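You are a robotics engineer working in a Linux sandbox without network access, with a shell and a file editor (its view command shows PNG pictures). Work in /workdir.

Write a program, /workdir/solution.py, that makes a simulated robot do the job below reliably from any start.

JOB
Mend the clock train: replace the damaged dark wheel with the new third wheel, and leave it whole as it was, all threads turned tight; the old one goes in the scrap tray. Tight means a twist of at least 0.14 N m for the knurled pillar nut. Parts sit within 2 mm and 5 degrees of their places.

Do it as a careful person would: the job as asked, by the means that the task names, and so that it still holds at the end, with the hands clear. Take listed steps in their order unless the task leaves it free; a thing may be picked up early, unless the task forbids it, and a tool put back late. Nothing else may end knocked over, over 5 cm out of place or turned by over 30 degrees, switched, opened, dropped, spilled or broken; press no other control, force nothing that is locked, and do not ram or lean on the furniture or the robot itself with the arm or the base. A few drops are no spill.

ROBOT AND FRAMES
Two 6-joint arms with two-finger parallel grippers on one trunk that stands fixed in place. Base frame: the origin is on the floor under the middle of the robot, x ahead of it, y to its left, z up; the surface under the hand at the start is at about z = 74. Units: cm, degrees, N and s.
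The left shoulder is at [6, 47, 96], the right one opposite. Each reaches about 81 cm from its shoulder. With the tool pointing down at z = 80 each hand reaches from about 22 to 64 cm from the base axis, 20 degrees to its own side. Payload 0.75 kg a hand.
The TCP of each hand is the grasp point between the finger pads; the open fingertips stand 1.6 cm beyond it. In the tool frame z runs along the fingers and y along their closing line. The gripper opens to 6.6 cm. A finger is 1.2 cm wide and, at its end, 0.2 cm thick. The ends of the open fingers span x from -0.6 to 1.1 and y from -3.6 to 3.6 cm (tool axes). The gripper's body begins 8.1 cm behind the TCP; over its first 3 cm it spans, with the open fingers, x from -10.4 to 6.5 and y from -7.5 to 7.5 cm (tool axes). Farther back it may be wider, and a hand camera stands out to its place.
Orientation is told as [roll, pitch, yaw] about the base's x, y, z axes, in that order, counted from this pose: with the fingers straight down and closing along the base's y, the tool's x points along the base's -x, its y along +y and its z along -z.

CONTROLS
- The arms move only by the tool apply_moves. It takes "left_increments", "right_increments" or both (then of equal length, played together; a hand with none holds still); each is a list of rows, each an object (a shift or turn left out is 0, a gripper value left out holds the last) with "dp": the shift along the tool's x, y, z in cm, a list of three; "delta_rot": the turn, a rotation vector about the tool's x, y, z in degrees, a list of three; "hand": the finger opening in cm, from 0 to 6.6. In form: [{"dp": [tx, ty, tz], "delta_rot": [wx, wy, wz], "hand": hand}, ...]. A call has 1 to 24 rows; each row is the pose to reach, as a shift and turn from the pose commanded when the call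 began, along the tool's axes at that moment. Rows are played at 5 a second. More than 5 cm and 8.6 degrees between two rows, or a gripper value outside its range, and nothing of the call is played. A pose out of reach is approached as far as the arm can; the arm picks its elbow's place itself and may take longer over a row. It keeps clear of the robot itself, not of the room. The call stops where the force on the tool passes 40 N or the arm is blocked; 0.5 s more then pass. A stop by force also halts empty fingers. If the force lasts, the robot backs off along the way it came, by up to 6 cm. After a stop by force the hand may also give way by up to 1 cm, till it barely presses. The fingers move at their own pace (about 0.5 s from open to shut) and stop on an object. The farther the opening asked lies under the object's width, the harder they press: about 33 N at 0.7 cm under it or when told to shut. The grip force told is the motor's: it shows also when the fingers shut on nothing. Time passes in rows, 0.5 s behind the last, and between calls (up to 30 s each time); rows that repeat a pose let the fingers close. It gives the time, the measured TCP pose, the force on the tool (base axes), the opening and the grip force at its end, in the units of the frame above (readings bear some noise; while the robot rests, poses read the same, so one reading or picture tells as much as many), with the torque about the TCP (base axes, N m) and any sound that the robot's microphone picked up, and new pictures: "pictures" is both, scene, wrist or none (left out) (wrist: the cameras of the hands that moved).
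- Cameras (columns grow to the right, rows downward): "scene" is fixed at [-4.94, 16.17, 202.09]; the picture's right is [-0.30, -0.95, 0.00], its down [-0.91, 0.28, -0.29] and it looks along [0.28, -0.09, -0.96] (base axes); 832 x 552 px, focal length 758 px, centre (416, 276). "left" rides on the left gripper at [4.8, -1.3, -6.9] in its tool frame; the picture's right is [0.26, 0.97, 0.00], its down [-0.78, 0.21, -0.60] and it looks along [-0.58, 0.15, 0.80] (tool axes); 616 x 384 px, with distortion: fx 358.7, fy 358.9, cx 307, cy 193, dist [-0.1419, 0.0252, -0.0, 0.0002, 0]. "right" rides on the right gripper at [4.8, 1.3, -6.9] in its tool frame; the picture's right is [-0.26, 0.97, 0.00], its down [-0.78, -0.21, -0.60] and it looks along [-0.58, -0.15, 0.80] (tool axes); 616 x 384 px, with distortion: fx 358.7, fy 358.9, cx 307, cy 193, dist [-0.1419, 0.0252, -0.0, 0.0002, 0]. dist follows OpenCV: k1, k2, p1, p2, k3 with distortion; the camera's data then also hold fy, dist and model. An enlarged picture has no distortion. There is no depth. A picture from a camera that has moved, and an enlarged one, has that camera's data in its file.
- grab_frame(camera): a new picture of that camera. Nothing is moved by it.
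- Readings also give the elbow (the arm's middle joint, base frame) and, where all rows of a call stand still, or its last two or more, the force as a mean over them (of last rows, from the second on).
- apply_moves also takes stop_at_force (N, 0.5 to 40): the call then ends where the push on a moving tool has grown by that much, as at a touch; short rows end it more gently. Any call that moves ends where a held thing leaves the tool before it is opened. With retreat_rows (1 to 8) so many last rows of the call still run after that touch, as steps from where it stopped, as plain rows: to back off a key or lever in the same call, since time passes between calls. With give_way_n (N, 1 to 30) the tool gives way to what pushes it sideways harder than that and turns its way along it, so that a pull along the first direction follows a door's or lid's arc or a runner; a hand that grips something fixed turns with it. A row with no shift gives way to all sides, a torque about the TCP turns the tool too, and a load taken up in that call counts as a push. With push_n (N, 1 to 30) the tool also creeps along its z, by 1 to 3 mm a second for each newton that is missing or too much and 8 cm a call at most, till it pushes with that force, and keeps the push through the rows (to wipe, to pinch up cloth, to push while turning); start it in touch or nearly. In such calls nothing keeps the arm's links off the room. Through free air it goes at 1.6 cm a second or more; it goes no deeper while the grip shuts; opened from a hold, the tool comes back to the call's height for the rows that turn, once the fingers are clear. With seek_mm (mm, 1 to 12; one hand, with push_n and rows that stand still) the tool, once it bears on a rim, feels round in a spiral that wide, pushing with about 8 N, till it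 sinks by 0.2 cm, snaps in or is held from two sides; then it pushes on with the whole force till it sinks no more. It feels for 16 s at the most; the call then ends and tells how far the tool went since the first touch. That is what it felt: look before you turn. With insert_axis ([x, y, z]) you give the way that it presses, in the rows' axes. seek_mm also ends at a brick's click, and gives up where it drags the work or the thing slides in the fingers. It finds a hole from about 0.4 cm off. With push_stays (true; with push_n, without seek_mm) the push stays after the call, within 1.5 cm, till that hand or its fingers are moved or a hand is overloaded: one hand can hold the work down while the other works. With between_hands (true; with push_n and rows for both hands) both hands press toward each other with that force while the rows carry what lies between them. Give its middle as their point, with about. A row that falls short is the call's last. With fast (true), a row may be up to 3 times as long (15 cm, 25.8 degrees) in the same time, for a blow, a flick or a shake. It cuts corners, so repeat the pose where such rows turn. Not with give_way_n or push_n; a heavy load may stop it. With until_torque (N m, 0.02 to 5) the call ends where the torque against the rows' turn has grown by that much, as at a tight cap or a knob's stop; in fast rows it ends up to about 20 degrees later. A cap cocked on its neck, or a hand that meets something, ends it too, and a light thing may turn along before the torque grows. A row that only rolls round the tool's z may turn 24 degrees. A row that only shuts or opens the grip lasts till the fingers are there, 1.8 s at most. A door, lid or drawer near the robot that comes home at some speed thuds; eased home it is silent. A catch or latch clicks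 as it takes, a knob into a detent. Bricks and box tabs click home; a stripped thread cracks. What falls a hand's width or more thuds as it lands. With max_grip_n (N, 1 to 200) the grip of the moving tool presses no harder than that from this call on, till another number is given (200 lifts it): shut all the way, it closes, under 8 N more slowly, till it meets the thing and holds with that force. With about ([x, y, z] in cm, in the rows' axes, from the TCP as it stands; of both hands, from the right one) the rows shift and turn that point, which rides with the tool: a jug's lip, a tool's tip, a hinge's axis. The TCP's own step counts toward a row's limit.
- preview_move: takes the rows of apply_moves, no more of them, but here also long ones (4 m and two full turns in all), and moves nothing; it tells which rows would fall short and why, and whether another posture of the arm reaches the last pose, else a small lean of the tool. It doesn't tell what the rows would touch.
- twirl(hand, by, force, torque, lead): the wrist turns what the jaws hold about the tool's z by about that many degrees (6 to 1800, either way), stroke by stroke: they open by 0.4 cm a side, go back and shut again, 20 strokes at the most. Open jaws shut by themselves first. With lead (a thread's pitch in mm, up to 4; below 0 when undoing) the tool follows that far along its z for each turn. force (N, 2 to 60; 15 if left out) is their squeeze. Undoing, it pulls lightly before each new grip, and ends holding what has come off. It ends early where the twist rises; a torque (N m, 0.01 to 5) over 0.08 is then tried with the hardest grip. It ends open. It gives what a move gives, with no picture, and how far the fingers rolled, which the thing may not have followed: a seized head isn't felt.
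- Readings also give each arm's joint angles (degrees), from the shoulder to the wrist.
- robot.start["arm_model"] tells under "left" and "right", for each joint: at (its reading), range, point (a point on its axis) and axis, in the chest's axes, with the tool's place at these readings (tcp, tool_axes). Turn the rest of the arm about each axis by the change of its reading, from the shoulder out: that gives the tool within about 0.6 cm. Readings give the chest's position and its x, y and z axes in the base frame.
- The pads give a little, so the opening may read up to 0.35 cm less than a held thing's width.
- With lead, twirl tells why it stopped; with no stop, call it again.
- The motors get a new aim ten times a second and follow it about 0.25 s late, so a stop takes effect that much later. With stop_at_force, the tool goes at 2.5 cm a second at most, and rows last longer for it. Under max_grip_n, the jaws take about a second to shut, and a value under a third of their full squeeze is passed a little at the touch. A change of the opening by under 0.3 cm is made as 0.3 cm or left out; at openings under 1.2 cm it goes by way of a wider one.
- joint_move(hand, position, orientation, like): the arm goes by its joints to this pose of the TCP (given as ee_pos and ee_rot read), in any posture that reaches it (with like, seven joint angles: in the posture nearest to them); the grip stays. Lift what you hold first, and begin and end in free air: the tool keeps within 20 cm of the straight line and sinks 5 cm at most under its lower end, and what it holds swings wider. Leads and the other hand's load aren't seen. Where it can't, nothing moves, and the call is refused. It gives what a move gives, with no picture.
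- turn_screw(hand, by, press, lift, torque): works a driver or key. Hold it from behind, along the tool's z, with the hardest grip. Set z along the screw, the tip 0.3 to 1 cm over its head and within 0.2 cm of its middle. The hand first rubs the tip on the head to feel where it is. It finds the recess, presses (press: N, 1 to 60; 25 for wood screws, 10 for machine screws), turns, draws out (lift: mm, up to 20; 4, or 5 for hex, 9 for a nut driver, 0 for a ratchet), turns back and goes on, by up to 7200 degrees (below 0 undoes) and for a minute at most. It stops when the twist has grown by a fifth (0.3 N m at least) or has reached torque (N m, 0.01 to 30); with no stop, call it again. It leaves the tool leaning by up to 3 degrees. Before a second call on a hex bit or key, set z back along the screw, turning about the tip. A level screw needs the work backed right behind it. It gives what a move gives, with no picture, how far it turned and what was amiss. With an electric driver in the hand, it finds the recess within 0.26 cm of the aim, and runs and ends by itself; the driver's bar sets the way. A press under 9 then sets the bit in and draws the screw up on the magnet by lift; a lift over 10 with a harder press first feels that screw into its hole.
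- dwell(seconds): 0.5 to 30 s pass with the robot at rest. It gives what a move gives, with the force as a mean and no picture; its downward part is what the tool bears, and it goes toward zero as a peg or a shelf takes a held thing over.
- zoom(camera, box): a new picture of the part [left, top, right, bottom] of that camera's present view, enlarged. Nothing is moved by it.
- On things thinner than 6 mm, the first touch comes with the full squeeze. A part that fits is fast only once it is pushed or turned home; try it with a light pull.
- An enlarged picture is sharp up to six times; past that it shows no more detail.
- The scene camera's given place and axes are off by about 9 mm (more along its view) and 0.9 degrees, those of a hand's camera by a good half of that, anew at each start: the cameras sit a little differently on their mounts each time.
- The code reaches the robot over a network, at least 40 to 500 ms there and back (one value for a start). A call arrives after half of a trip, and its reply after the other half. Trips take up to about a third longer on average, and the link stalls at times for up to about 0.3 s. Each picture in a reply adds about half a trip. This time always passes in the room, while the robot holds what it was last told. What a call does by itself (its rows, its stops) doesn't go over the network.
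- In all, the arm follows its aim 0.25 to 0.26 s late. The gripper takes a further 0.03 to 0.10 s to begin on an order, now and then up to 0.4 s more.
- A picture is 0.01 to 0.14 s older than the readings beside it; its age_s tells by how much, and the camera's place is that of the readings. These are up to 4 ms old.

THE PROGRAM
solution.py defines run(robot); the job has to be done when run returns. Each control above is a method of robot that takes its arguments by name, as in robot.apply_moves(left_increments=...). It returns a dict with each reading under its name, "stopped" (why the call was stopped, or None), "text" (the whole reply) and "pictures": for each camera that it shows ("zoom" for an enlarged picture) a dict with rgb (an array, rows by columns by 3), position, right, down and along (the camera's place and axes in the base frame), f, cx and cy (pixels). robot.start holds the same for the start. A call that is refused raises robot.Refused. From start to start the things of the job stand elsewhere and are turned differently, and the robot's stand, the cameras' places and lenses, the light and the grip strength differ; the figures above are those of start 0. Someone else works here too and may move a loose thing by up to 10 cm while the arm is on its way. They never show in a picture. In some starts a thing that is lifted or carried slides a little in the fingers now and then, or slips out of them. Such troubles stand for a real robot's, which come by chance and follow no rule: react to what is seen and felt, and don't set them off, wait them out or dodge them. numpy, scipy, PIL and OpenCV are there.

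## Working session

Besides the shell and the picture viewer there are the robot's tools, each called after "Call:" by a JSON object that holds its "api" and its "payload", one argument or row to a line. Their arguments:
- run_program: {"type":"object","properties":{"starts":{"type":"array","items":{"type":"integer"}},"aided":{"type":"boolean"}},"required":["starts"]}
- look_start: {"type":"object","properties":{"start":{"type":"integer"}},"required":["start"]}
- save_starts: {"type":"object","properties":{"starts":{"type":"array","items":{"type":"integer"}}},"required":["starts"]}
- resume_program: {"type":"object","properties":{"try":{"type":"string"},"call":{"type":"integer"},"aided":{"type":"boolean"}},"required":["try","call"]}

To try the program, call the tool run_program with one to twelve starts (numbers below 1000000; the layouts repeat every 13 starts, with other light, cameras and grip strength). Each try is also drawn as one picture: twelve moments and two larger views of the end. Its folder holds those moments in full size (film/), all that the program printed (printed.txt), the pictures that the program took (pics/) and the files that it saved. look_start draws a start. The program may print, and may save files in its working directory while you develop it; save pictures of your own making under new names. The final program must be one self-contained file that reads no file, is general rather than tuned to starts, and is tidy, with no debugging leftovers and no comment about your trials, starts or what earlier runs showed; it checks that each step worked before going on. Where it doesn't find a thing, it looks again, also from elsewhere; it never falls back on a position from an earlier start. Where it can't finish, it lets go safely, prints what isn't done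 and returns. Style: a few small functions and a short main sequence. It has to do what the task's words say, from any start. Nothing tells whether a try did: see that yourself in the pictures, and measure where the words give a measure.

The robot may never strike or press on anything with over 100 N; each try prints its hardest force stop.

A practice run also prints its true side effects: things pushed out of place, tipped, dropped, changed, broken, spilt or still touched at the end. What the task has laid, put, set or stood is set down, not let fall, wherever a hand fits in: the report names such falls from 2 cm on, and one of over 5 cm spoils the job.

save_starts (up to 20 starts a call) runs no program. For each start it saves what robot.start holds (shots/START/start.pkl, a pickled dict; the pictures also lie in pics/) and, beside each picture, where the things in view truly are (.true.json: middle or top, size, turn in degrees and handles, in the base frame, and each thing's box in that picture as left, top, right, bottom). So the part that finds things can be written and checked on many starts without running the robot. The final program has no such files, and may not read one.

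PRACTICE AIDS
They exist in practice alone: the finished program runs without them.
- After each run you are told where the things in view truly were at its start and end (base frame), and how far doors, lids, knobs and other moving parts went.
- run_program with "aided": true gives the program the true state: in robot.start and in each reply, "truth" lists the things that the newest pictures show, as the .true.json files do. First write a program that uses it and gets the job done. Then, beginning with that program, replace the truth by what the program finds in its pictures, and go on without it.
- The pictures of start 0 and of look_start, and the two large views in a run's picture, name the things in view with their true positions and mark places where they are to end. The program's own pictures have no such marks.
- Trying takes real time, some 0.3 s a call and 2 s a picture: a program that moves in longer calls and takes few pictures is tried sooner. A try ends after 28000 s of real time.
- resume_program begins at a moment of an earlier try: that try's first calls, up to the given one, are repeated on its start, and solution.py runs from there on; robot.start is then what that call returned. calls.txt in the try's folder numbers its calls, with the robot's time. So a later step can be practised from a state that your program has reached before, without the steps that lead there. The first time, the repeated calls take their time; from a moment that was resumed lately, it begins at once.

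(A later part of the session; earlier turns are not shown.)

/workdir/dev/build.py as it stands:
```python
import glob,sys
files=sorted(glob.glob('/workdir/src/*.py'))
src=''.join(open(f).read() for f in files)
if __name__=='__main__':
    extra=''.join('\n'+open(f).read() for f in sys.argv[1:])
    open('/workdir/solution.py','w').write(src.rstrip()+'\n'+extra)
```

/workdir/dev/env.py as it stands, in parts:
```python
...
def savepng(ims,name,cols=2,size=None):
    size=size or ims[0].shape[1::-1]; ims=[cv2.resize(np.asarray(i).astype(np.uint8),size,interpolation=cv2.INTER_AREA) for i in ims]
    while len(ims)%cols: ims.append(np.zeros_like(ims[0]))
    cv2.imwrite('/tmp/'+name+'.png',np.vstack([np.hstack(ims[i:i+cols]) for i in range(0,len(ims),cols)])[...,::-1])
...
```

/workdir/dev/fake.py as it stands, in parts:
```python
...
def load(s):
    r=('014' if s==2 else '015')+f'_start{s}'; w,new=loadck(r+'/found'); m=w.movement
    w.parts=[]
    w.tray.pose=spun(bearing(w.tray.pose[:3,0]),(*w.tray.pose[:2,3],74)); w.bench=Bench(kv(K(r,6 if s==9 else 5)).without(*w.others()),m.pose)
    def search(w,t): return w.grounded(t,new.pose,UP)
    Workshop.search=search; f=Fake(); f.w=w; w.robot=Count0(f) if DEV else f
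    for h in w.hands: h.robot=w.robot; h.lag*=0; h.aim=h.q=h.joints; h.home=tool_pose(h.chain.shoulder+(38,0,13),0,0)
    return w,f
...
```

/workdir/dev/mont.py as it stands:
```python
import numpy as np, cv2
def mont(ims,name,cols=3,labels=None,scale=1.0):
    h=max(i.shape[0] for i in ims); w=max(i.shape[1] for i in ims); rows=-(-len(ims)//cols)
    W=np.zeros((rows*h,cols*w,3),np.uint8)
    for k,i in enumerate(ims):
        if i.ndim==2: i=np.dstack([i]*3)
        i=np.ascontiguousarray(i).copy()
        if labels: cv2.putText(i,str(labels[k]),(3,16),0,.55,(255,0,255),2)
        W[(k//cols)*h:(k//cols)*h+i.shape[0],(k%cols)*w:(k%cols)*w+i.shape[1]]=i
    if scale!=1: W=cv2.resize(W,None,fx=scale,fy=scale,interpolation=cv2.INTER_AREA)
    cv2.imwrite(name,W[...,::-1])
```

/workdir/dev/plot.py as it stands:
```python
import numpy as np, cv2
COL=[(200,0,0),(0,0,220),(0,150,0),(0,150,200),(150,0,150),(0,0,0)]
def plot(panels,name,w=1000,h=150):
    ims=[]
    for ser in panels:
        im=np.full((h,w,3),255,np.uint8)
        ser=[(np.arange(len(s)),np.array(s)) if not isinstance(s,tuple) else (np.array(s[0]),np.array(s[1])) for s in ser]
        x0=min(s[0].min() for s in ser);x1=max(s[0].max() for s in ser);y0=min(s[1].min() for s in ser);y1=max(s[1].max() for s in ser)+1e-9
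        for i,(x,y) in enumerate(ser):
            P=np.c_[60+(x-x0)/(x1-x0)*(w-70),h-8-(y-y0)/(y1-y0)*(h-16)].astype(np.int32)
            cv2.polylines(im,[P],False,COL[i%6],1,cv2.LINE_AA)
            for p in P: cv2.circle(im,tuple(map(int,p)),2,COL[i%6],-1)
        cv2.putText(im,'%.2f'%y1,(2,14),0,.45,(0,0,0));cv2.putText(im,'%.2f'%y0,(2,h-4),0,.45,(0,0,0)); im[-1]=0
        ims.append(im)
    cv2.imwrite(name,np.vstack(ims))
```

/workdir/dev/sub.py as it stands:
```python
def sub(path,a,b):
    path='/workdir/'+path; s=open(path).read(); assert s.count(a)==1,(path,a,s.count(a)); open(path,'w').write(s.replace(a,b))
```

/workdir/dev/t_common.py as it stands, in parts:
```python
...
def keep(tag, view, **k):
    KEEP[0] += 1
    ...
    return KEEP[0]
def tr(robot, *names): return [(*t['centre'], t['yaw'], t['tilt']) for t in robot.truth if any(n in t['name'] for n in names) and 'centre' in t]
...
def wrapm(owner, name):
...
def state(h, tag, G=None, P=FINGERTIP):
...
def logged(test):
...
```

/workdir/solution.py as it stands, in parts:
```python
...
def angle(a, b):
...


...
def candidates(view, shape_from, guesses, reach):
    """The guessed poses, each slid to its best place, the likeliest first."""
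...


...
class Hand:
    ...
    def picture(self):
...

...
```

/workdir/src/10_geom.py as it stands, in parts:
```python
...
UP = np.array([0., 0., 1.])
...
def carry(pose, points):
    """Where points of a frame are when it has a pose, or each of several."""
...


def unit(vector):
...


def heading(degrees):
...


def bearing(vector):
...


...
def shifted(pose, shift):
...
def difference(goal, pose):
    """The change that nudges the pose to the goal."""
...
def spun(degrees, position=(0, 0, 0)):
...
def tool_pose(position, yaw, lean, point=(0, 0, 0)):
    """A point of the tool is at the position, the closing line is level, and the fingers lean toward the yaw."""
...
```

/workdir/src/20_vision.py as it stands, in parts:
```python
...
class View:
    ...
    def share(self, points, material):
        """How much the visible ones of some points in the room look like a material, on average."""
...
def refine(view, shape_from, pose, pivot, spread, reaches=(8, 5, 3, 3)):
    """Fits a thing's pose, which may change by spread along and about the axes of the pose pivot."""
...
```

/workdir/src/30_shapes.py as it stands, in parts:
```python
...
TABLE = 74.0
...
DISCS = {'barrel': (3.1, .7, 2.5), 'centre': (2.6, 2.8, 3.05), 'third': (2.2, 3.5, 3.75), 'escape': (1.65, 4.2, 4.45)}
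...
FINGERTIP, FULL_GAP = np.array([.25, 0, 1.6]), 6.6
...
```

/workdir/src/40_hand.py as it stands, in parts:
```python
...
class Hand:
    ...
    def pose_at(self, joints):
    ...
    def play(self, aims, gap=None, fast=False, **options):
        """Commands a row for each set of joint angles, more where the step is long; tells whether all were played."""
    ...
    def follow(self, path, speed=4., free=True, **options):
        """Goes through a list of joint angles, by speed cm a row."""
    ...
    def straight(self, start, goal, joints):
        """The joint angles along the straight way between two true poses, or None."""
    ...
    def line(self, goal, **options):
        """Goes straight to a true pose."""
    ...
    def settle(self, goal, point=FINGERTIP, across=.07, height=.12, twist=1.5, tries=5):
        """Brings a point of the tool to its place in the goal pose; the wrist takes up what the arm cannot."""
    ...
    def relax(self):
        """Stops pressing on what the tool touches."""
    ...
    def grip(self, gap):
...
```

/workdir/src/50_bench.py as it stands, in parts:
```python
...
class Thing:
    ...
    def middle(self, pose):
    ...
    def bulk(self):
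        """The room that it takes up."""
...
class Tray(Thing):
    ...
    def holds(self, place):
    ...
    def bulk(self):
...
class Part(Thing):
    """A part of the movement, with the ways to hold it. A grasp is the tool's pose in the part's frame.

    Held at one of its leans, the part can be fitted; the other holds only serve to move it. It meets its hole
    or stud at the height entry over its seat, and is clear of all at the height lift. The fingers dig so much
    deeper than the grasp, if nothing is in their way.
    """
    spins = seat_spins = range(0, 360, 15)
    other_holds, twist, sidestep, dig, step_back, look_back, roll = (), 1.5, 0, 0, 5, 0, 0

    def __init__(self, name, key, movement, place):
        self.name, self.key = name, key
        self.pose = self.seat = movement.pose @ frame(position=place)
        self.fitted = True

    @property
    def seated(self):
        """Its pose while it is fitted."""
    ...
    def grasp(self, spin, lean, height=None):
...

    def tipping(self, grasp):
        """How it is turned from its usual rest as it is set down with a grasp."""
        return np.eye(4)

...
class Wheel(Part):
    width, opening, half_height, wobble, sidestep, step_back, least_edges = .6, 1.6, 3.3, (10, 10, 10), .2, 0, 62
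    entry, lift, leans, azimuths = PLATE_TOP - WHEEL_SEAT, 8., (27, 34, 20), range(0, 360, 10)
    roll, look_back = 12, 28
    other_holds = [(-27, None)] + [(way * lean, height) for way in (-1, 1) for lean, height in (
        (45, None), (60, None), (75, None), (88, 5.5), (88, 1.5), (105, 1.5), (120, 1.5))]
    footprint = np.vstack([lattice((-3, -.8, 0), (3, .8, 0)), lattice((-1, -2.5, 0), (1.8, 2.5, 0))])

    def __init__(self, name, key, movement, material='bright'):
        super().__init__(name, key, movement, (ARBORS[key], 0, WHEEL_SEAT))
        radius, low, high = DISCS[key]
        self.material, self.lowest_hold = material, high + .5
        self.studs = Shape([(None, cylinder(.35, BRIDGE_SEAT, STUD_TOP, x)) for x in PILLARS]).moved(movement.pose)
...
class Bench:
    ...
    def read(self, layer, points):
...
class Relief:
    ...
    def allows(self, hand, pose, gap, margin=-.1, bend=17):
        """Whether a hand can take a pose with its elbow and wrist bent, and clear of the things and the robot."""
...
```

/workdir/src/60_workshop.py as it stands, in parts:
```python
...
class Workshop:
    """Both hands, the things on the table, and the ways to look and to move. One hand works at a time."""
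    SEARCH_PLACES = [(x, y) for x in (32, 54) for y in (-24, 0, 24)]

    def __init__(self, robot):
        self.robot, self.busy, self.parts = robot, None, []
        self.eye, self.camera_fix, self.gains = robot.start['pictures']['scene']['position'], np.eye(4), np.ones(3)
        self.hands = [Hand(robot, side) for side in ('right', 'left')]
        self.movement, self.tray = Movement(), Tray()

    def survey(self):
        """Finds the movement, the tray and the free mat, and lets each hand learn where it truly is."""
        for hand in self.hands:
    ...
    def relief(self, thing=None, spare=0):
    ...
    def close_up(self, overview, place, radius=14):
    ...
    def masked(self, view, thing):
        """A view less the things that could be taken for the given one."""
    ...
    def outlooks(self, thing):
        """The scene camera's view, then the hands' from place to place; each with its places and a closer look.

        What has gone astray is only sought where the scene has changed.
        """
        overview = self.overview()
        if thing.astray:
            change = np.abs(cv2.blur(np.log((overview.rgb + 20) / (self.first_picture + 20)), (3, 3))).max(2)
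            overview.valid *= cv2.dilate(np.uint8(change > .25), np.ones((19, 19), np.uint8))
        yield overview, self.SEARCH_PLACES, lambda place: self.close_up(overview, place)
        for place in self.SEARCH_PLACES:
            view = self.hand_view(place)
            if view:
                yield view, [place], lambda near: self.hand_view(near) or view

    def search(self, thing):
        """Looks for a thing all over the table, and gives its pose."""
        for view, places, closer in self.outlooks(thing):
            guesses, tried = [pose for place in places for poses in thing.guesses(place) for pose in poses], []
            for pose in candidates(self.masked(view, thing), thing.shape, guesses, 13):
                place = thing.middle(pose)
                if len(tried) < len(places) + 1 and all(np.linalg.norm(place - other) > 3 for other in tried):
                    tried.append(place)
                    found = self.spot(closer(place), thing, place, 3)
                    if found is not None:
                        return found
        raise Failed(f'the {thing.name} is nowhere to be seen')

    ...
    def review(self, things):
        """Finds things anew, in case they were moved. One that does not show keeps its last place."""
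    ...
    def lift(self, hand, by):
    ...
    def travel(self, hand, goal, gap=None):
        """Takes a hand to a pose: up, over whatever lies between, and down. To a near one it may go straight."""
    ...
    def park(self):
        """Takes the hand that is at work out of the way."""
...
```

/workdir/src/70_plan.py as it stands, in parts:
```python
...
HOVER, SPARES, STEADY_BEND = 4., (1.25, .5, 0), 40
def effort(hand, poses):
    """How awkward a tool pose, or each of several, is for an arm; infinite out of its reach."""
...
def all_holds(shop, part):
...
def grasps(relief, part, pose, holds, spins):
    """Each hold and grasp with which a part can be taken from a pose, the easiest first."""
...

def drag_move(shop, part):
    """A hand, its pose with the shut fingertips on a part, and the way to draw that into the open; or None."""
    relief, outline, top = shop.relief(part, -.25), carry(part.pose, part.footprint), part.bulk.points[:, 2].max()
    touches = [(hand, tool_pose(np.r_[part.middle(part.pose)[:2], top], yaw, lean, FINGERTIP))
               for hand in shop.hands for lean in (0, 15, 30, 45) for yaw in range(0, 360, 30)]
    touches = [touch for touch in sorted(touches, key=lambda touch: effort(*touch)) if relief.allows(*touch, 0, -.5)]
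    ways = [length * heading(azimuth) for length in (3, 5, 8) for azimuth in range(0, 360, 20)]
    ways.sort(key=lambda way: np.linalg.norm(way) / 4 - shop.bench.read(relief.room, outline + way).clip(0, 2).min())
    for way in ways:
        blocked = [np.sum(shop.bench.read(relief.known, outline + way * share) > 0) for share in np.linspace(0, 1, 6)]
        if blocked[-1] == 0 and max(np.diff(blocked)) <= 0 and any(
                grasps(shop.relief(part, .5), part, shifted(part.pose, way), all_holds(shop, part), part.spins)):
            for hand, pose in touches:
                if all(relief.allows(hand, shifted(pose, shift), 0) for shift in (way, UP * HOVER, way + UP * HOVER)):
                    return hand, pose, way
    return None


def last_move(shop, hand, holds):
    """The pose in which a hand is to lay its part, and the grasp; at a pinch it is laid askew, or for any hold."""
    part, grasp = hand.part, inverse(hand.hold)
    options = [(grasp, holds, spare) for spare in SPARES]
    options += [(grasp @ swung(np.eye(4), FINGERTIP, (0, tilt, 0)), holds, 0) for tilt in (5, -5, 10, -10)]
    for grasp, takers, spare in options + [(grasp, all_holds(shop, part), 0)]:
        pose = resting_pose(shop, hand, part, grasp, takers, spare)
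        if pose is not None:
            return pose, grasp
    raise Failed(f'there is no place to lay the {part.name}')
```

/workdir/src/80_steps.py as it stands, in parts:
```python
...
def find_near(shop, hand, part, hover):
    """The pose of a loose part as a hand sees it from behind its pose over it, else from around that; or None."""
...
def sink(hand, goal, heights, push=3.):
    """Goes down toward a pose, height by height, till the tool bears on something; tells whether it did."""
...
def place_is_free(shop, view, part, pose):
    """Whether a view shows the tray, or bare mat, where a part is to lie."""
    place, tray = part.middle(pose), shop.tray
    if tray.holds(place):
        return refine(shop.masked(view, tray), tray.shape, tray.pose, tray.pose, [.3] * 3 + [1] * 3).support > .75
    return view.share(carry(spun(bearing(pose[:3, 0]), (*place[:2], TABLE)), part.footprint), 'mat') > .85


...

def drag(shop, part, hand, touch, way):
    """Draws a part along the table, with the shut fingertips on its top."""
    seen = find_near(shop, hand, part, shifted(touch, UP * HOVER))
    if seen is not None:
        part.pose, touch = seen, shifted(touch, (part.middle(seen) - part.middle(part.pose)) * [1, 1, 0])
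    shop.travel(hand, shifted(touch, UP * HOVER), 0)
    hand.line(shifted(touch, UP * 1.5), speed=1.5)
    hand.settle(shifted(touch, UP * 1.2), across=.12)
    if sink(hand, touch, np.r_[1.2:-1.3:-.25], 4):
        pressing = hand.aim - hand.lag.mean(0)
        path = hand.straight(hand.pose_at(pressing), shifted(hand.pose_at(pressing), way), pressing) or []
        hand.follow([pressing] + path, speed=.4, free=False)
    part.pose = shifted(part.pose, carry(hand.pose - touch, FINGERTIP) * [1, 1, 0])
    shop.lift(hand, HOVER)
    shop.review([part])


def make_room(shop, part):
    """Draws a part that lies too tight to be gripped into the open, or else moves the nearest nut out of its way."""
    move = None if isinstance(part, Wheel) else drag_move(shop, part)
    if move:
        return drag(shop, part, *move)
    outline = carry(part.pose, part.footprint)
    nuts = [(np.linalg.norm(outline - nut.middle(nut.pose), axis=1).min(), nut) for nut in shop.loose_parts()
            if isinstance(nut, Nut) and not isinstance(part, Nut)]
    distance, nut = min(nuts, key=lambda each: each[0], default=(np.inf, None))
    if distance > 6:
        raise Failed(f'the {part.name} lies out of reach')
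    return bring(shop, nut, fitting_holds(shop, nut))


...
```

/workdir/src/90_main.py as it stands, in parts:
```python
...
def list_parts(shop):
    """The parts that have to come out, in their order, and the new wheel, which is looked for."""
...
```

View /tmp/a.png

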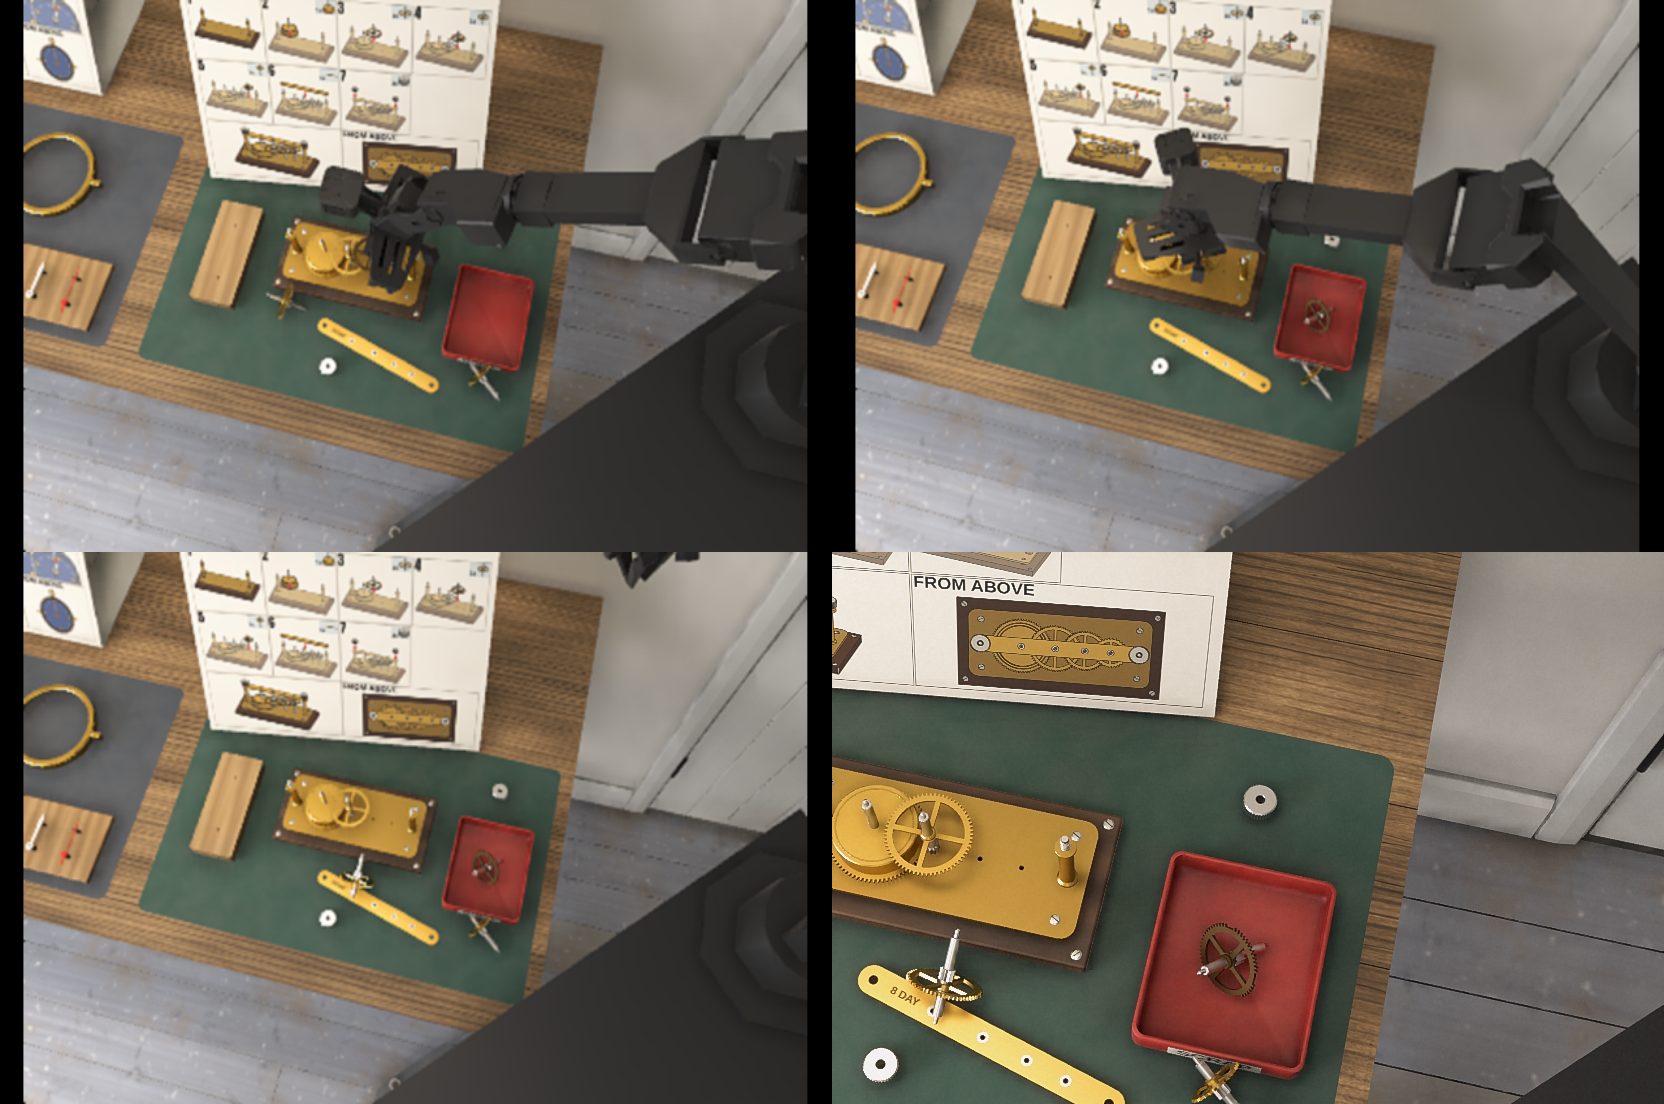

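```bash
cd /workdir; sed -n 70,120p dev/fake.py; cat > dev/reach.py <<'E'
"""Map of where a loose part can be had: python3 dev/reach.py LAYOUT nut|wheel"""
import sys
A=sys.argv[1:]; sys.argv=sys.argv[:1]
exec(open('/workdir/dev/fake.py').read().split('W=Workshop; P0')[0])
w,f=load(int(A[0])); list_parts(w); part=w.parts[0 if A[1]=='nut' else 3]; part.fitted=False
rs=np.random.default_rng(0); xs=np.arange(17,32,1.5) if A[1]=='nut' else np.arange(19,62,3)
for x in xs[::-1]:
    row=''
    for y in np.arange(27,-28,-3):
        part.pose=spun(rs.uniform(0,360),(x,y,74))@part.rests[0]; r=w.relief(part,-.25)
        if w.bench.read(r.known,part.bulk.points).max()>0: row+=' '; continue
        row+='.' if any(grasps(r,part,part.pose,all_holds(w,part),part.spins)) else 'd' if drag_move(w,part) else 'X'
    print('%4.1f'%x,row)
E
time python3 dev/reach.py 0 nut
```

```text
def persist(w,step,p):
    t=f.t; P0(w,step,p); out.append(f'{w.busy.side[0] if w.busy else "-"}{f.t-t:.0f}'+('(%.0f,%.0f,%.0f)'%(*carry(inverse(w.movement.pose),p.middle(p.pose))[:2],bearing((inverse(w.movement.pose)@p.pose)[:3,0])) if step is take_out else ''))
for s in [int(a) for a in sys.argv[1:]] or range(13):
    Workshop=W; w,f=load(s); Workshop=lambda r:w; out=[]; t=time.time()
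    try: run(f)
    except Exception: traceback.print_exc(limit=-4)
    print(s,'sim %.0f calls %d cpu %.0f'%(f.t,f.n,time.time()-t),*out,flush=True)
30.5 .    ........     .
29.0 .    ........     .
27.5 .    ..............
26.0 ...................
24.5 ...................
23.0 ...................
21.5 ...................
20.0 ...................
18.5 XXXXXXddddddXdddddd
17.0                    
real	0m26.686s
user	0m25.960s
sys	0m0.210s
```

```bash
cd /workdir; cat > /tmp/e1.py <<'E'
exec(open('/workdir/dev/sub.py').read())
sub('src/50_bench.py','''    deeper than the grasp, if nothing is in their way.
    """
    spins = seat_spins = range(0, 360, 15)
    other_holds, twist, sidestep, dig, step_back, look_back, roll = (), 1.5, 0, 0, 5, 0, 0
''','''    deeper than the grasp, if nothing is in their way. Where no hold fits, fingertips that stand drag_gap apart
    draw it away, at the height drag_lift.
    """
    spins = seat_spins = range(0, 360, 15)
    other_holds, twist, sidestep, dig, step_back, look_back, roll, drag_gap, drag_lift = (), 1.5, 0, 0, 5, 0, 0, 0, 0
''')
sub('src/50_bench.py','''    def tipping(self, grasp):
        """How it is turned from its usual rest as it is set down with a grasp."""
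''','''    def outline(self, pose):
        """The points on the table that it and the fingers round it need, when it lies in a pose."""
        return carry(spun(bearing(pose[:3, 0]), (*self.middle(pose)[:2], TABLE)), self.footprint)

    def touches(self):
        """The tool poses in which the fingertips can draw it away: on its top."""
        top = np.r_[self.middle(self.pose)[:2], self.bulk.points[:, 2].max()]
        return [tool_pose(top, yaw, lean, FINGERTIP) for lean in (0, 15, 30, 45) for yaw in range(0, 360, 30)]

    def tipping(self, grasp):
        """How it is turned from its usual rest as it is set down with a grasp."""
''')
sub('src/50_bench.py','''    roll, look_back = 12, 28
''','''    roll, look_back, drag_gap, drag_lift = 12, 28, 2, 3
''')
sub('src/50_bench.py','''    def tipping(self, grasp):
        """Held from beyond its lower end,''','''    def touches(self):
        """The fingertips are astride the top of its rim."""
        (radius, low, high), axis = DISCS[self.key], self.pose[:3, 2]
        top = carry(self.pose, UP * (low + high) / 2) + (radius - .6) * unit(UP - axis * axis[2])
        return [tool_pose(top, bearing(axis) + side, lean, FINGERTIP) for lean in range(-45, 46, 15) for side in (-90, 90)]

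    def tipping(self, grasp):
        """Held from beyond its lower end,''')
s=open('/workdir/src/70_plan.py').read(); a=s.index('def drag_move'); b=s.index('def last_move')
open('/workdir/src/70_plan.py','w').write(s[:a]+'''def drag_move(shop, part):
    """A hand, its pose with the fingertips at a part, and the way to draw that into the open; or None."""
    relief, roomy, outline = shop.relief(part, -.25), shop.relief(part, .5), part.outline(part.pose)
    touches = sorted(((hand, pose) for hand in shop.hands for pose in part.touches()), key=lambda touch: effort(*touch))
    touches = [touch for touch in touches if relief.allows(*touch, part.drag_gap, -.5)]
    ways = [length * heading(azimuth) for length in (3, 5, 8, 12) for azimuth in range(0, 360, 20)]
    ways.sort(key=lambda way: np.linalg.norm(way) / 4 - shop.bench.read(relief.room, outline + way).clip(0, 2).min())
    for way in ways if touches else ():
        under = shop.bench.read(relief.known, np.linspace(outline, outline + way, 8))
        if under[-1].max() == 0 and np.diff(np.sum(under > part.drag_lift, 1)).max() <= 0 and any(
                grasps(roomy, part, shifted(part.pose, way), all_holds(shop, part), part.spins)):
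            for hand, pose in touches:
                shifts = way, UP * HOVER, way + UP * HOVER
                if all(relief.allows(hand, shifted(pose, shift), part.drag_gap) for shift in shifts):
                    return hand, pose, way
    return None


'''+s[b:])
sub('src/80_steps.py','''    place, tray = part.middle(pose), shop.tray
    if tray.holds(place):
        return refine(shop.masked(view, tray), tray.shape, tray.pose, tray.pose, [.3] * 3 + [1] * 3).support > .75
    return view.share(carry(spun(bearing(pose[:3, 0]), (*place[:2], TABLE)), part.footprint), 'mat') > .85
''','''    tray = shop.tray
    if tray.holds(part.middle(pose)):
        return refine(shop.masked(view, tray), tray.shape, tray.pose, tray.pose, [.3] * 3 + [1] * 3).support > .75
    return view.share(part.outline(pose), 'mat') > .85
''')
s=open('/workdir/src/80_steps.py').read(); a=s.index('def drag('); b=s.index('    nuts = [(np.linalg.norm(outline')
open('/workdir/src/80_steps.py','w').write(s[:a]+'''def slide(hand, touch, way):
    """Presses the shut fingertips on a part's top, and draws it along the table."""
    if sink(hand, touch, np.r_[1.2:-1.3:-.25], 4):
        pressing = hand.aim - hand.lag.mean(0)
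        path = hand.straight(hand.pose_at(pressing), shifted(hand.pose_at(pressing), way), pressing) or []
        hand.follow([pressing] + path, speed=.4, free=False)


def hoist(hand, wheel, touch, way):
    """Pinches the rim of a lying wheel, lifts it aside, sets it down and lets it tip back."""
    hand.line(touch, speed=.4, free=False)
    hand.grip(0)
    for shift in (0, way):
        hand.line(shifted(touch, shift + UP * (wheel.drag_lift + .5)), speed=1)
    sink(hand, shifted(touch, way), np.r_[1.2:-.6:-.25])
    hand.relax()
    for gap in (1.2, 3):
        hand.play([hand.aim] * 4, gap)


def drag(shop, part, hand, touch, way):
    """Draws a part away with the fingertips, and looks where it has got to."""
    seen = None if part.lodged else find_near(shop, hand, part, shifted(touch, UP * HOVER))
    part.pose = part.pose if seen is None else seen
    touch = min(part.touches(), key=lambda each: np.abs(difference(each, touch)).sum())
    shop.travel(hand, shifted(touch, UP * HOVER), part.drag_gap)
    hand.line(shifted(touch, UP * 1.5), speed=1.5)
    hand.settle(shifted(touch, UP * 1.2), across=.12)
    if isinstance(part, Wheel):
        hoist(hand, part, touch, way)
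    else:
        slide(hand, touch, way)
    part.pose = shifted(part.pose, carry(hand.pose - touch, FINGERTIP) * [1, 1, 0])
    shop.lift(hand, HOVER)
    shop.review([part])


def make_room(shop, part):
    """Draws a part that lies too tight to be gripped into the open, or else moves the nearest nut out of its way."""
    move = None if part.lodged else drag_move(shop, part)
    if move:
        return drag(shop, part, *move)
    outline = part.outline(part.pose)
'''+s[b:])
sub('src/80_steps.py','''    seen = None if part.lodged else find_near(shop, hand, part, shifted(touch, UP * HOVER))''','''    seen = find_near(shop, hand, part, shifted(touch, UP * HOVER))''')
E
python3 /tmp/e1.py; (python3 dev/reach.py 10 wheel > /tmp/r1.txt 2>&1 &  python3 dev/reach.py 0 wheel > /tmp/r2.txt 2>&1; wait); paste /tmp/r1.txt /tmp/r2.txt
```

```text
61.0 .....        X     	61.0                 XX 
58.0 .....         X    	58.0                 XX 
55.0 .....          X   	55.0                 XX 
52.0 ........        X  	52.0 ..             .X. 
49.0 .......          X.	49.0 ....d          ..X 
46.0 ...........       .	46.0 ..  . .. .    .....
43.0 ............       	43.0              .    .
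40.0 ............       	40.0                   .
37.0 ..............     	37.0                   .
34.0 .............      	34.0                   .
31.0 ..............     	31.0                   .
28.0 ...............    	28.0       .......    ..
25.0 ................  .	25.0 ...  ..............
22.0 ...................	22.0 ...................
19.0  .X ...d. .    .  .	19.0  .X d..d. .    .  .
```

```bash
cd /workdir; cat > /tmp/e2.py <<'E'
exec(open('/workdir/dev/sub.py').read())
sub('src/60_workshop.py','''    SEARCH_PLACES = [(x, y) for x in (32, 54) for y in (-24, 0, 24)]
''','''    SEARCH_PLACES = [(x, y) for x in (32, 54) for y in (-24, 0, 24)]
    STRAY_PLACES = [(x, y) for x in (25, 42, 59) for y in (-32, -16, 0, 16, 32)]
''')
sub('src/60_workshop.py','''        What has gone astray is only sought where the scene has changed.
        """
        overview = self.overview()
''','''        What was found before is sought round its last place and more widely; what has gone astray, only where the
        scene has changed.
        """
        overview = self.overview()
        last = [] if thing.pose is None else [thing.middle(thing.pose)[:2]]
''')
sub('src/60_workshop.py','''        yield overview, self.SEARCH_PLACES, lambda place: self.close_up(overview, place)
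        for place in self.SEARCH_PLACES:
''','''        yield overview, last + self.STRAY_PLACES if last else self.SEARCH_PLACES, lambda at: self.close_up(overview, at)
        for place in last + self.SEARCH_PLACES:
''')
sub('src/60_workshop.py','''            for pose in candidates(self.masked(view, thing), thing.shape, guesses, 13):
                place = thing.middle(pose)
                if len(tried) < len(places) + 1 and''','''            for pose in candidates(self.masked(view, thing), thing.shape, guesses, 13 if places[1:] else 17):
                place = thing.middle(pose)
                if len(tried) <= min(len(places), 6) and''')
E
python3 /tmp/e2.py; cat > dev/t18.py <<'E'
def test(robot):
    w = Workshop(robot); w.survey(); list_parts(w); part = w.parts[5]
    T = lambda: [(np.round(carry(robot.W, t[:3]), 1), t[3], t[4]) for t in tr(robot, 'third') if t[2] < 79 and abs(t[4]) > 15]
    for k in range(3):
        t = time.process_time(); move = drag_move(w, part)
        print('MOVE', move and (move[0].side, 'tilt %.0f' % angle(move[1][:3, 2], -UP), move[2]), part.middle(part.pose), T(), 'cpu %.1f' % (time.process_time() - t))
        if not move: break
        drag(w, part, *move)
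        print('AFTER', part.middle(part.pose), T())
    w.park()
@wrapm(Hand, 'grip')
def _(f, h, gap):
    f(h, gap); state(h, ' grip')
    if gap == 0: keep('pinch', h.picture())
@wrapm(globals(), 'sink')
def _(f, h, goal, *a):
    keep('carry', h.picture()); r = f(h, goal, *a); state(h, ' sunk %s' % r, goal); return r
run = logged(test)
E
python3 dev/build.py dev/t_common.py dev/t18.py; python3 -c "import ast;ast.parse(open('solution.py').read())"
```

```text
(no output)
```

Call:
{"api": "run_program", "payload": {
  "starts": [0,3,7,11],
  "aided": true
}}

```text
start 0: the program ran to its end; ended at 129 s after 84 calls; force stops 0; side effects: none; picture: runs/055_start0/film.png
truly, at the start (base frame, cm): spring barrel middle [38.5, 8.2, 78.9], turned -90.0 degrees; centre wheel middle [38.5, 4.5, 78.9], turned -90.0 degrees; third wheel middle [30.8, 17.0, 75.7], turned 88.0 degrees; escape wheel middle [38.5, -1.6, 78.9], turned -90.0 degrees; train bridge middle [38.5, 4.0, 81.8], turned -90.0 degrees; knurled pillar nut middle [38.5, 12.7, 82.7], turned -90.0 degrees; knurled pillar nut middle [38.5, -4.7, 82.7], turned -90.0 degrees; damaged dark wheel middle [38.5, 1.3, 78.9], turned -90.0 degrees; scrap top [35.5, -16.5, 74.4], turned -90.0 degrees; scrap tray middle [35.5, -16.5, 75.2], turned -90.0 degrees; wheel block middle [36.0, 23.0, 75.0], turned -90.0 degrees; leaflet middle [60.8, 6.8, 87.3], turned -101.0 degrees; sweep hand middle [25.5, 43.5, 76.1], turned -90.0 degrees
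truly, at the end (base frame, cm): spring barrel middle [38.5, 8.2, 78.9], turned -90.0 degrees; centre wheel middle [38.5, 4.5, 78.9], turned -90.0 degrees; third wheel middle [26.4, 10.9, 75.8], turned 91.0 degrees; escape wheel middle [38.5, -1.6, 78.9], turned -90.0 degrees; train bridge middle [38.5, 4.0, 81.8], turned -90.0 degrees; knurled pillar nut middle [38.5, 12.7, 82.7], turned -90.0 degrees; knurled pillar nut middle [38.5, -4.7, 82.7], turned -90.0 degrees; damaged dark wheel middle [38.5, 1.3, 78.9], turned -90.0 degrees; scrap top [35.5, -16.5, 74.4], turned -90.0 degrees; glazed clock bezel middle [42.0, 54.5, 74.7], turned -90.0 degrees; long clock hand middle [25.8, 49.0, 76.0], turned -90.0 degrees; sweep hand middle [25.5, 43.5, 76.1], turned -90.0 degrees; short clock hand middle [24.9, 54.5, 76.0], turned -90.0 degrees; hands board middle [25.7, 53.0, 75.0], turned -90.0 degrees; leaflet middle [66.3, 73.5, 87.3], turned -90.0 degrees; wooden clock case middle [42.8, 73.5, 75.1], turned -90.0 degrees

start 3: the program ran to its end; ended at 165 s after 96 calls; force stops 0; side effects: none; picture: runs/055_start3/film.png
truly, at the start (base frame, cm): spring barrel middle [54.2, -7.3, 78.9], turned -135.0 degrees; centre wheel middle [51.6, -9.9, 78.9], turned -135.0 degrees; third wheel middle [49.4, 7.2, 75.7], turned -51.0 degrees; escape wheel middle [47.3, -14.2, 78.9], turned -135.0 degrees; train bridge middle [51.3, -10.3, 81.8], turned -135.0 degrees; knurled pillar nut middle [57.4, -4.1, 82.7], turned -135.0 degrees; knurled pillar nut middle [45.1, -16.4, 82.7], turned -135.0 degrees; damaged dark wheel middle [49.3, -12.2, 78.9], turned -135.0 degrees; scrap top [34.6, -22.6, 74.4], turned -135.0 degrees; scrap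 tray middle [34.6, -22.6, 75.2], turned -135.0 degrees; leaflet middle [69.9, -27.8, 87.3], turned -116.0 degrees; wheel block middle [62.9, 4.9, 75.0], turned -135.0 degrees
truly, at the end (base frame, cm): spring barrel middle [54.2, -7.3, 78.9], turned -135.0 degrees; centre wheel middle [51.6, -9.9, 78.9], turned -135.0 degrees; third wheel middle [46.7, 16.6, 75.8], turned 170.0 degrees; escape wheel middle [47.3, -14.2, 78.9], turned -135.0 degrees; train bridge middle [51.3, -10.3, 81.8], turned -135.0 degrees; knurled pillar nut middle [57.4, -4.1, 82.7], turned -135.0 degrees; knurled pillar nut middle [45.1, -16.4, 82.7], turned -135.0 degrees; damaged dark wheel middle [49.3, -12.2, 78.9], turned -135.0 degrees; scrap top [34.6, -22.6, 74.4], turned -135.0 degrees; leaflet middle [69.9, -27.8, 87.3], turned -116.0 degrees; scrap tray middle [34.6, -22.6, 75.2], turned -135.0 degrees

start 7: the program ran to its end; ended at 173 s after 103 calls; force stops 0; side effects: none; picture: runs/055_start7/film.png
truly, at the start (base frame, cm): spring barrel middle [50.7, -10.8, 78.9], turned -135.0 degrees; centre wheel middle [48.1, -13.5, 78.9], turned -135.0 degrees; third wheel middle [42.4, -2.4, 75.7], turned -130.0 degrees; escape wheel middle [43.8, -17.8, 78.9], turned -135.0 degrees; train bridge middle [47.7, -13.8, 81.8], turned -135.0 degrees; knurled pillar nut middle [53.9, -7.6, 82.7], turned -135.0 degrees; knurled pillar nut middle [41.6, -19.9, 82.7], turned -135.0 degrees; damaged dark wheel middle [45.8, -15.8, 78.9], turned -135.0 degrees; scrap top [36.9, -27.3, 74.4], turned 47.0 degrees; scrap tray middle [36.9, -27.3, 75.2], turned 47.0 degrees; wheel block middle [59.4, 1.4, 75.0], turned -135.0 degrees; leaflet middle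 [73.2, -25.6, 87.3], turned -136.0 degrees; sweep hand middle [66.5, 23.3, 76.1], turned -135.0 degrees
truly, at the end (base frame, cm): spring barrel middle [50.7, -10.8, 78.9], turned -135.0 degrees; centre wheel middle [48.1, -13.5, 78.9], turned -135.0 degrees; third wheel middle [38.1, -7.1, 75.8], turned -165.0 degrees; escape wheel middle [43.8, -17.8, 78.9], turned -135.0 degrees; train bridge middle [47.7, -13.8, 81.8], turned -135.0 degrees; knurled pillar nut middle [53.9, -7.6, 82.7], turned -135.0 degrees; knurled pillar nut middle [41.6, -19.9, 82.7], turned -135.0 degrees; damaged dark wheel middle [45.8, -15.8, 78.9], turned -135.0 degrees; scrap top [36.9, -27.3, 74.4], turned 47.0 degrees; scrap tray middle [36.9, -27.3, 75.2], turned 47.0 degrees

start 11: the program ran to its end; ended at 166 s after 94 calls; force stops 0; side effects: none; picture: runs/055_start11/film.png
truly, at the start (base frame, cm): spring barrel middle [38.5, 8.2, 78.9], turned -90.0 degrees; centre wheel middle [38.5, 4.5, 78.9], turned -90.0 degrees; third wheel middle [43.9, 7.4, 76.9], turned 176.0 degrees; escape wheel middle [38.5, -1.6, 78.9], turned -90.0 degrees; train bridge middle [38.5, 4.0, 81.8], turned -90.0 degrees; knurled pillar nut middle [38.5, 12.7, 82.7], turned -90.0 degrees; knurled pillar nut middle [38.5, -4.7, 82.7], turned -90.0 degrees; damaged dark wheel middle [38.5, 1.3, 78.9], turned -90.0 degrees; scrap top [35.5, -16.5, 74.4], turned -90.0 degrees; wheel block middle [36.0, 23.0, 75.0], turned -90.0 degrees; scrap tray middle [35.5, -16.5, 75.2], turned -90.0 degrees; leaflet middle [62.0, 15.7, 87.3], turned -85.0 degrees; sweep hand middle [25.5, 43.5, 76.1], turned -90.0 degrees; long clock hand middle [25.8, 49.0, 76.0],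 turned -90.0 degrees
truly, at the end (base frame, cm): spring barrel middle [38.5, 8.2, 78.9], turned -86.0 degrees; centre wheel middle [38.5, 4.5, 78.9], turned -90.0 degrees; third wheel middle [51.5, -4.2, 75.8], turned 141.0 degrees; escape wheel middle [38.5, -1.6, 78.9], turned -90.0 degrees; train bridge middle [38.5, 4.0, 81.8], turned -90.0 degrees; knurled pillar nut middle [38.5, 12.7, 82.7], turned -90.0 degrees; knurled pillar nut middle [38.5, -4.7, 82.7], turned -90.0 degrees; damaged dark wheel middle [38.5, 1.3, 78.9], turned -90.0 degrees; scrap top [35.5, -16.5, 74.4], turned -90.0 degrees; glazed clock bezel middle [42.0, 54.5, 74.7], turned -90.0 degrees; long clock hand middle [25.8, 49.0, 76.0], turned -90.0 degrees; sweep hand middle [25.5, 43.5, 76.1], turned -90.0 degrees; hour stud middle [27.9, 59.8, 76.1], turned -90.0 degrees; short clock hand middle [24.9, 54.5, 76.0], turned -90.0 degrees; hands board middle [25.7, 53.0, 75.0], turned -90.0 degrees; hour stud middle [23.5, 59.8, 76.1], turned -90.0 degrees
```

```bash
cd /workdir; for s in 0 3 7 11; do echo == $s; grep -E "MOVE|AFTER|grip|sunk|CRASH|>>|False" runs/055_start$s/log.txt | cut -c1-170; done; python3 - <<'E'
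exec(open('/workdir/dev/env.py').read())
ims=[]
for s in (0,3,7,11):
    for f in sorted(glob.glob(f'/workdir/runs/055_start{s}/k*_pinch.pkl')+glob.glob(f'/workdir/runs/055_start{s}/k*_carry.pkl'))[:4]:
        ims.append(pickle.load(open(f,'rb'))['rgb'][100:400,150:550])
savepng(ims,'a',4,(360,270))
E
```

```text
== 0
MOVE ('left', 'tilt 0', array([-6.13, -5.14,  0.  ])) [29.97 16.19 75.85] [(array([30.2, 16.2, 75.7]), 88.0, 60)] cpu 0.1
 grip t 42.4 [30.44 15.86 77.38] gap 0.2 33.6 F [0.4 0.6 4.8] T [ 0.03 -0.03  0.  ]
 sunk True t 51.3 [-0.   -0.    0.45] gap 0.1 33.3 F [-1.5  0.9  3.9] T [ 0.08 -0.01  0.04]
AFTER [25.57  9.23 75.83] [(array([25.8,  9.1, 75.8]), 91.0, 59)]
MOVE ('left', 'tilt 0', array([-1.5,  2.6,  0. ])) [25.57  9.23 75.83] [(array([25.8,  9.1, 75.8]), 91.0, 59)] cpu 0.1
 grip t 75.5 [25.86  8.82 77.59] gap 0.15 33.2 F [-2.3  2.1 12.7] T [ 0.24  0.16 -0.03]
 sunk True t 84.4 [ 0.07 -0.09  0.24] gap 0.12 33.1 F [ 0.7 -0.5  9.3] T [ 0.14  0.06 -0.07]
AFTER [26.04 10.08 75.85] [(array([26.3, 10. , 75.8]), 90.0, 59)]
MOVE ('left', 'tilt 0', array([-2.3 ,  1.93,  0.  ])) [26.04 10.08 75.85] [(array([26.3, 10. , 75.8]), 90.0, 59)] cpu 0.1
 grip t 108.8 [26.49  9.79 77.33] gap 0.2 32.7 F [-1.1  2.7  1.2] T [-0.03  0.02 -0.02]
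 sunk True t 117.7 [ 0.1  -0.15  0.39] gap 0.1 32.9 F [ 0.7 -0.9  9. ] T [0.1  0.03 0.05]
AFTER [25.53 10.11 75.83] [(array([25.8, 10. , 75.8]), 91.0, 59)]
== 3
MOVE ('left', 'tilt 15', array([-6.13, -5.14,  0.  ])) [48.22  5.76 75.8 ] [(array([48.3,  5.9, 75.7]), -51.0, 60)] cpu 0.1
  spot k7 new wheel False [52.41  7.03 75.94] az 60 tilt 60 sup 0.14 n 18 cpu 0.7
  spot k9 new wheel False [52.82  6.94 75.71] az 47 tilt 63 sup 0.13 n 15 cpu 0.7
  spot k11 new wheel False [52.42  7.02 75.77] az 63 tilt 57 sup 0.13 n 16 cpu 0.7
  spot k13 new wheel False [45.66  9.02 75.79] az 125 tilt 62 sup 0.10 n 17 cpu 0.8
 grip t 58.2 [48.19  6.52 77.12] gap 0.0 19.3 F [ 0.9 -0.1  0.4] T [ 0.02  0.04 -0.04]
 sunk False t 74.2 [-0.1   0.16 -0.75] gap 0.0 18.6 F [-0.8  0.2  1.2] T [ 0.   -0.03 -0.03]
  spot k16 new wheel False [38.62  5.22 75.74] az 48 tilt 60 sup 0.23 n 28 cpu 0.8
AFTER [43.53 12.53 76.27] [(array([43.9, 12.1, 76.2]), -162.0, 130)]
MOVE ('left', 'tilt 0', array([0.52, 2.95, 0.  ])) [43.53 12.53 76.27] [(array([43.9, 12.1, 76.2]), -162.0, 130)] cpu 0.1
  sight k18 l t 99.4 False [ 0.   -0.01 -0.01  0.01 -0.   -0.01] sup 1.00 n 3 sd [0.2  0.17 0.16]
 grip t 108.1 [43.83 13.41 77.15] gap 0.46 24.0 F [ 1.2 -0.9  7.6] T [-0.06  0.09 -0.02]
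 sunk True t 116.6 [-0.02 -0.12  0.95] gap 0.14 24.2 F [ 0.  -0.2  8.9] T [0.06 0.06 0.01]
AFTER [44.54 14.47 75.83] [(array([44.7, 14.5, 75.8]), 167.0, 59)]
MOVE ('left', 'tilt 0', array([0.52, 2.95, 0.  ])) [44.54 14.47 75.83] [(array([44.7, 14.5, 75.8]), 167.0, 59)] cpu 0.1
  sight k23 l t 132.7 False [ 0. -0. -0.  0. -0. -0.] sup 1.00 n 4 sd [0.2  0.17 0.16]
 grip t 141.6 [44.8  14.07 77.13] gap 0.22 24.5 F [ 1.3 -1.6  2.7] T [0.08 0.08 0.03]
 sunk True t 153.8 [0.04 0.06 0.21] gap 0.13 23.9 F [-4.1  2.9  4.6] T [ 0.04  0.13 -0.03]
AFTER [45.48 15.4  75.83] [(array([45.7, 15.4, 75.8]), 170.0, 59)]
== 7
MOVE ('right', 'tilt 15', array([-6.13, -5.14,  0.  ])) [45.11 -1.87 75.83] [(array([45.2, -2. , 75.7]), -130.0, 60)] cpu 0.1
 grip t 48.2 [45.48 -2.08 77.24] gap 0.22 30.1 F [-2.1 -2.8  4.1] T [-0.05  0.03  0.08]
 sunk True t 60.3 [0.05 0.02 0.36] gap 0.11 30.1 F [ 0.7 -0.9  5.8] T [-0.11  0.05  0.  ]
AFTER [41.6  -6.83 75.81] [(array([41.8, -6.9, 75.8]), -132.0, 59)]
MOVE ('right', 'tilt 0', array([-2.82,  1.03,  0.  ])) [41.6  -6.83 75.81] [(array([41.8, -6.9, 75.8]), -132.0, 59)] cpu 0.1
  spot k12 new wheel False [45.36 -8.49 75.95] az 53 tilt 60 sup 0.12 n 20 cpu 0.8
  spot k14 new wheel False [45.57 -8.47 75.89] az 47 tilt 59 sup 0.16 n 17 cpu 0.7
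  spot k16 new wheel False [47.17 -5.87 76.59] az 62 tilt 48 sup 0.31 n 32 cpu 0.7
  spot k18 new wheel False [45.53 -8.67 75.98] az 48 tilt 59 sup 0.13 n 16 cpu 0.8
 grip t 97.8 [42.08 -6.81 77.3 ] gap 0.0 22.3 F [0.3 0.6 1. ] T [-0.01  0.06 -0.02]
 sunk False t 112.5 [ 0.04  0.04 -0.58] gap 0.0 22.4 F [ 1.  -0.2  1.7] T [-0.03  0.02  0.02]
  spot k21 new wheel False [34.79 -3.11 75.86] az 78 tilt 57 sup 0.06 n 8 cpu 0.8
AFTER [48.09 -5.12 76.07] [(array([48.5, -4.8, 76.2]), 90.0, 130)]
MOVE ('right', 'tilt 15', array([-7.52, -2.74,  0.  ])) [48.09 -5.12 76.07] [(array([48.5, -4.8, 76.2]), 90.0, 130)] cpu 0.1
  settle False [ 0.07  0.04 -0.15] [ 0.04 -0.35  0.08] dt 5.0
 grip t 150.0 [47.66 -6.01 76.99] gap 0.46 29.7 F [-0.3 -0.1  6.1] T [ 0.09 -0.06  0.01]
 sunk True t 160.8 [0.02 0.11 0.62] gap 0.14 30.0 F [-0.8  1.   7. ] T [-0.01  0.15  0.02]
AFTER [40.82 -6.75 75.81] [(array([41. , -6.7, 75.8]), -165.0, 59)]
== 11
MOVE ('left', 'tilt 15', array([5., 0., 0.])) [46.05  7.78 76.87] [(array([46.1,  7.9, 76.9]), 176.0, 28)] cpu 0.1
 grip t 48.7 [46.97  8.58 77.78] gap 0.33 22.1 F [-0.3  0.5  2.1] T [0.   0.05 0.01]
 sunk False t 64.9 [ 0.    0.05 -0.53] gap 0.32 22.2 F [1.1 0.1 3.8] T [0.02 0.04 0.04]
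AFTER [51.78  7.79 75.84] [(array([51.9,  7.7, 75.7]), 142.0, 60)]
MOVE ('right', 'tilt 30', array([ -2.08, -11.82,   0.  ])) [51.78  7.79 75.84] [(array([51.9,  7.7, 75.7]), 142.0, 60)] cpu 1.0
  sight k11 r t 84.8 False [-0.   -0.   -0.    0.01 -0.   -0.01] sup 1.00 n 9 sd [0.14 0.31 0.21]
  settle False [-0.04 -0.03 -0.26] [-0.26 -0.12 -0.05] dt 5.7
 grip t 98.2 [51.54  8.   77.3 ] gap 0.15 22.3 F [-1.  -0.5  5.6] T [0.09 0.01 0.  ]
 sunk True t 114.5 [ 0.16  0.13 -0.05] gap 0.15 22.2 F [ 0.8 -1.4  7.6] T [-0.06  0.02  0.02]
AFTER [51.87 -5.33 75.8 ] [(array([52. , -5.4, 75.8]), 142.0, 59)]
MOVE ('right', 'tilt 15', array([-0.52,  2.95,  0.  ])) [51.87 -5.33 75.8 ] [(array([52. , -5.4, 75.8]), 142.0, 59)] cpu 0.1
 grip t 141.2 [52.14 -5.52 77.16] gap 0.33 21.9 F [-1.9 -1.5  5.8] T [0.06 0.05 0.05]
 sunk True t 153.3 [ 0.08 -0.06  0.29] gap 0.15 21.7 F [-3.2 -3.6  5.1] T [-0.05  0.    0.1 ]
AFTER [53.54 -3.68 75.82] [(array([53.6, -3.8, 75.8]), 141.0, 59)]
```

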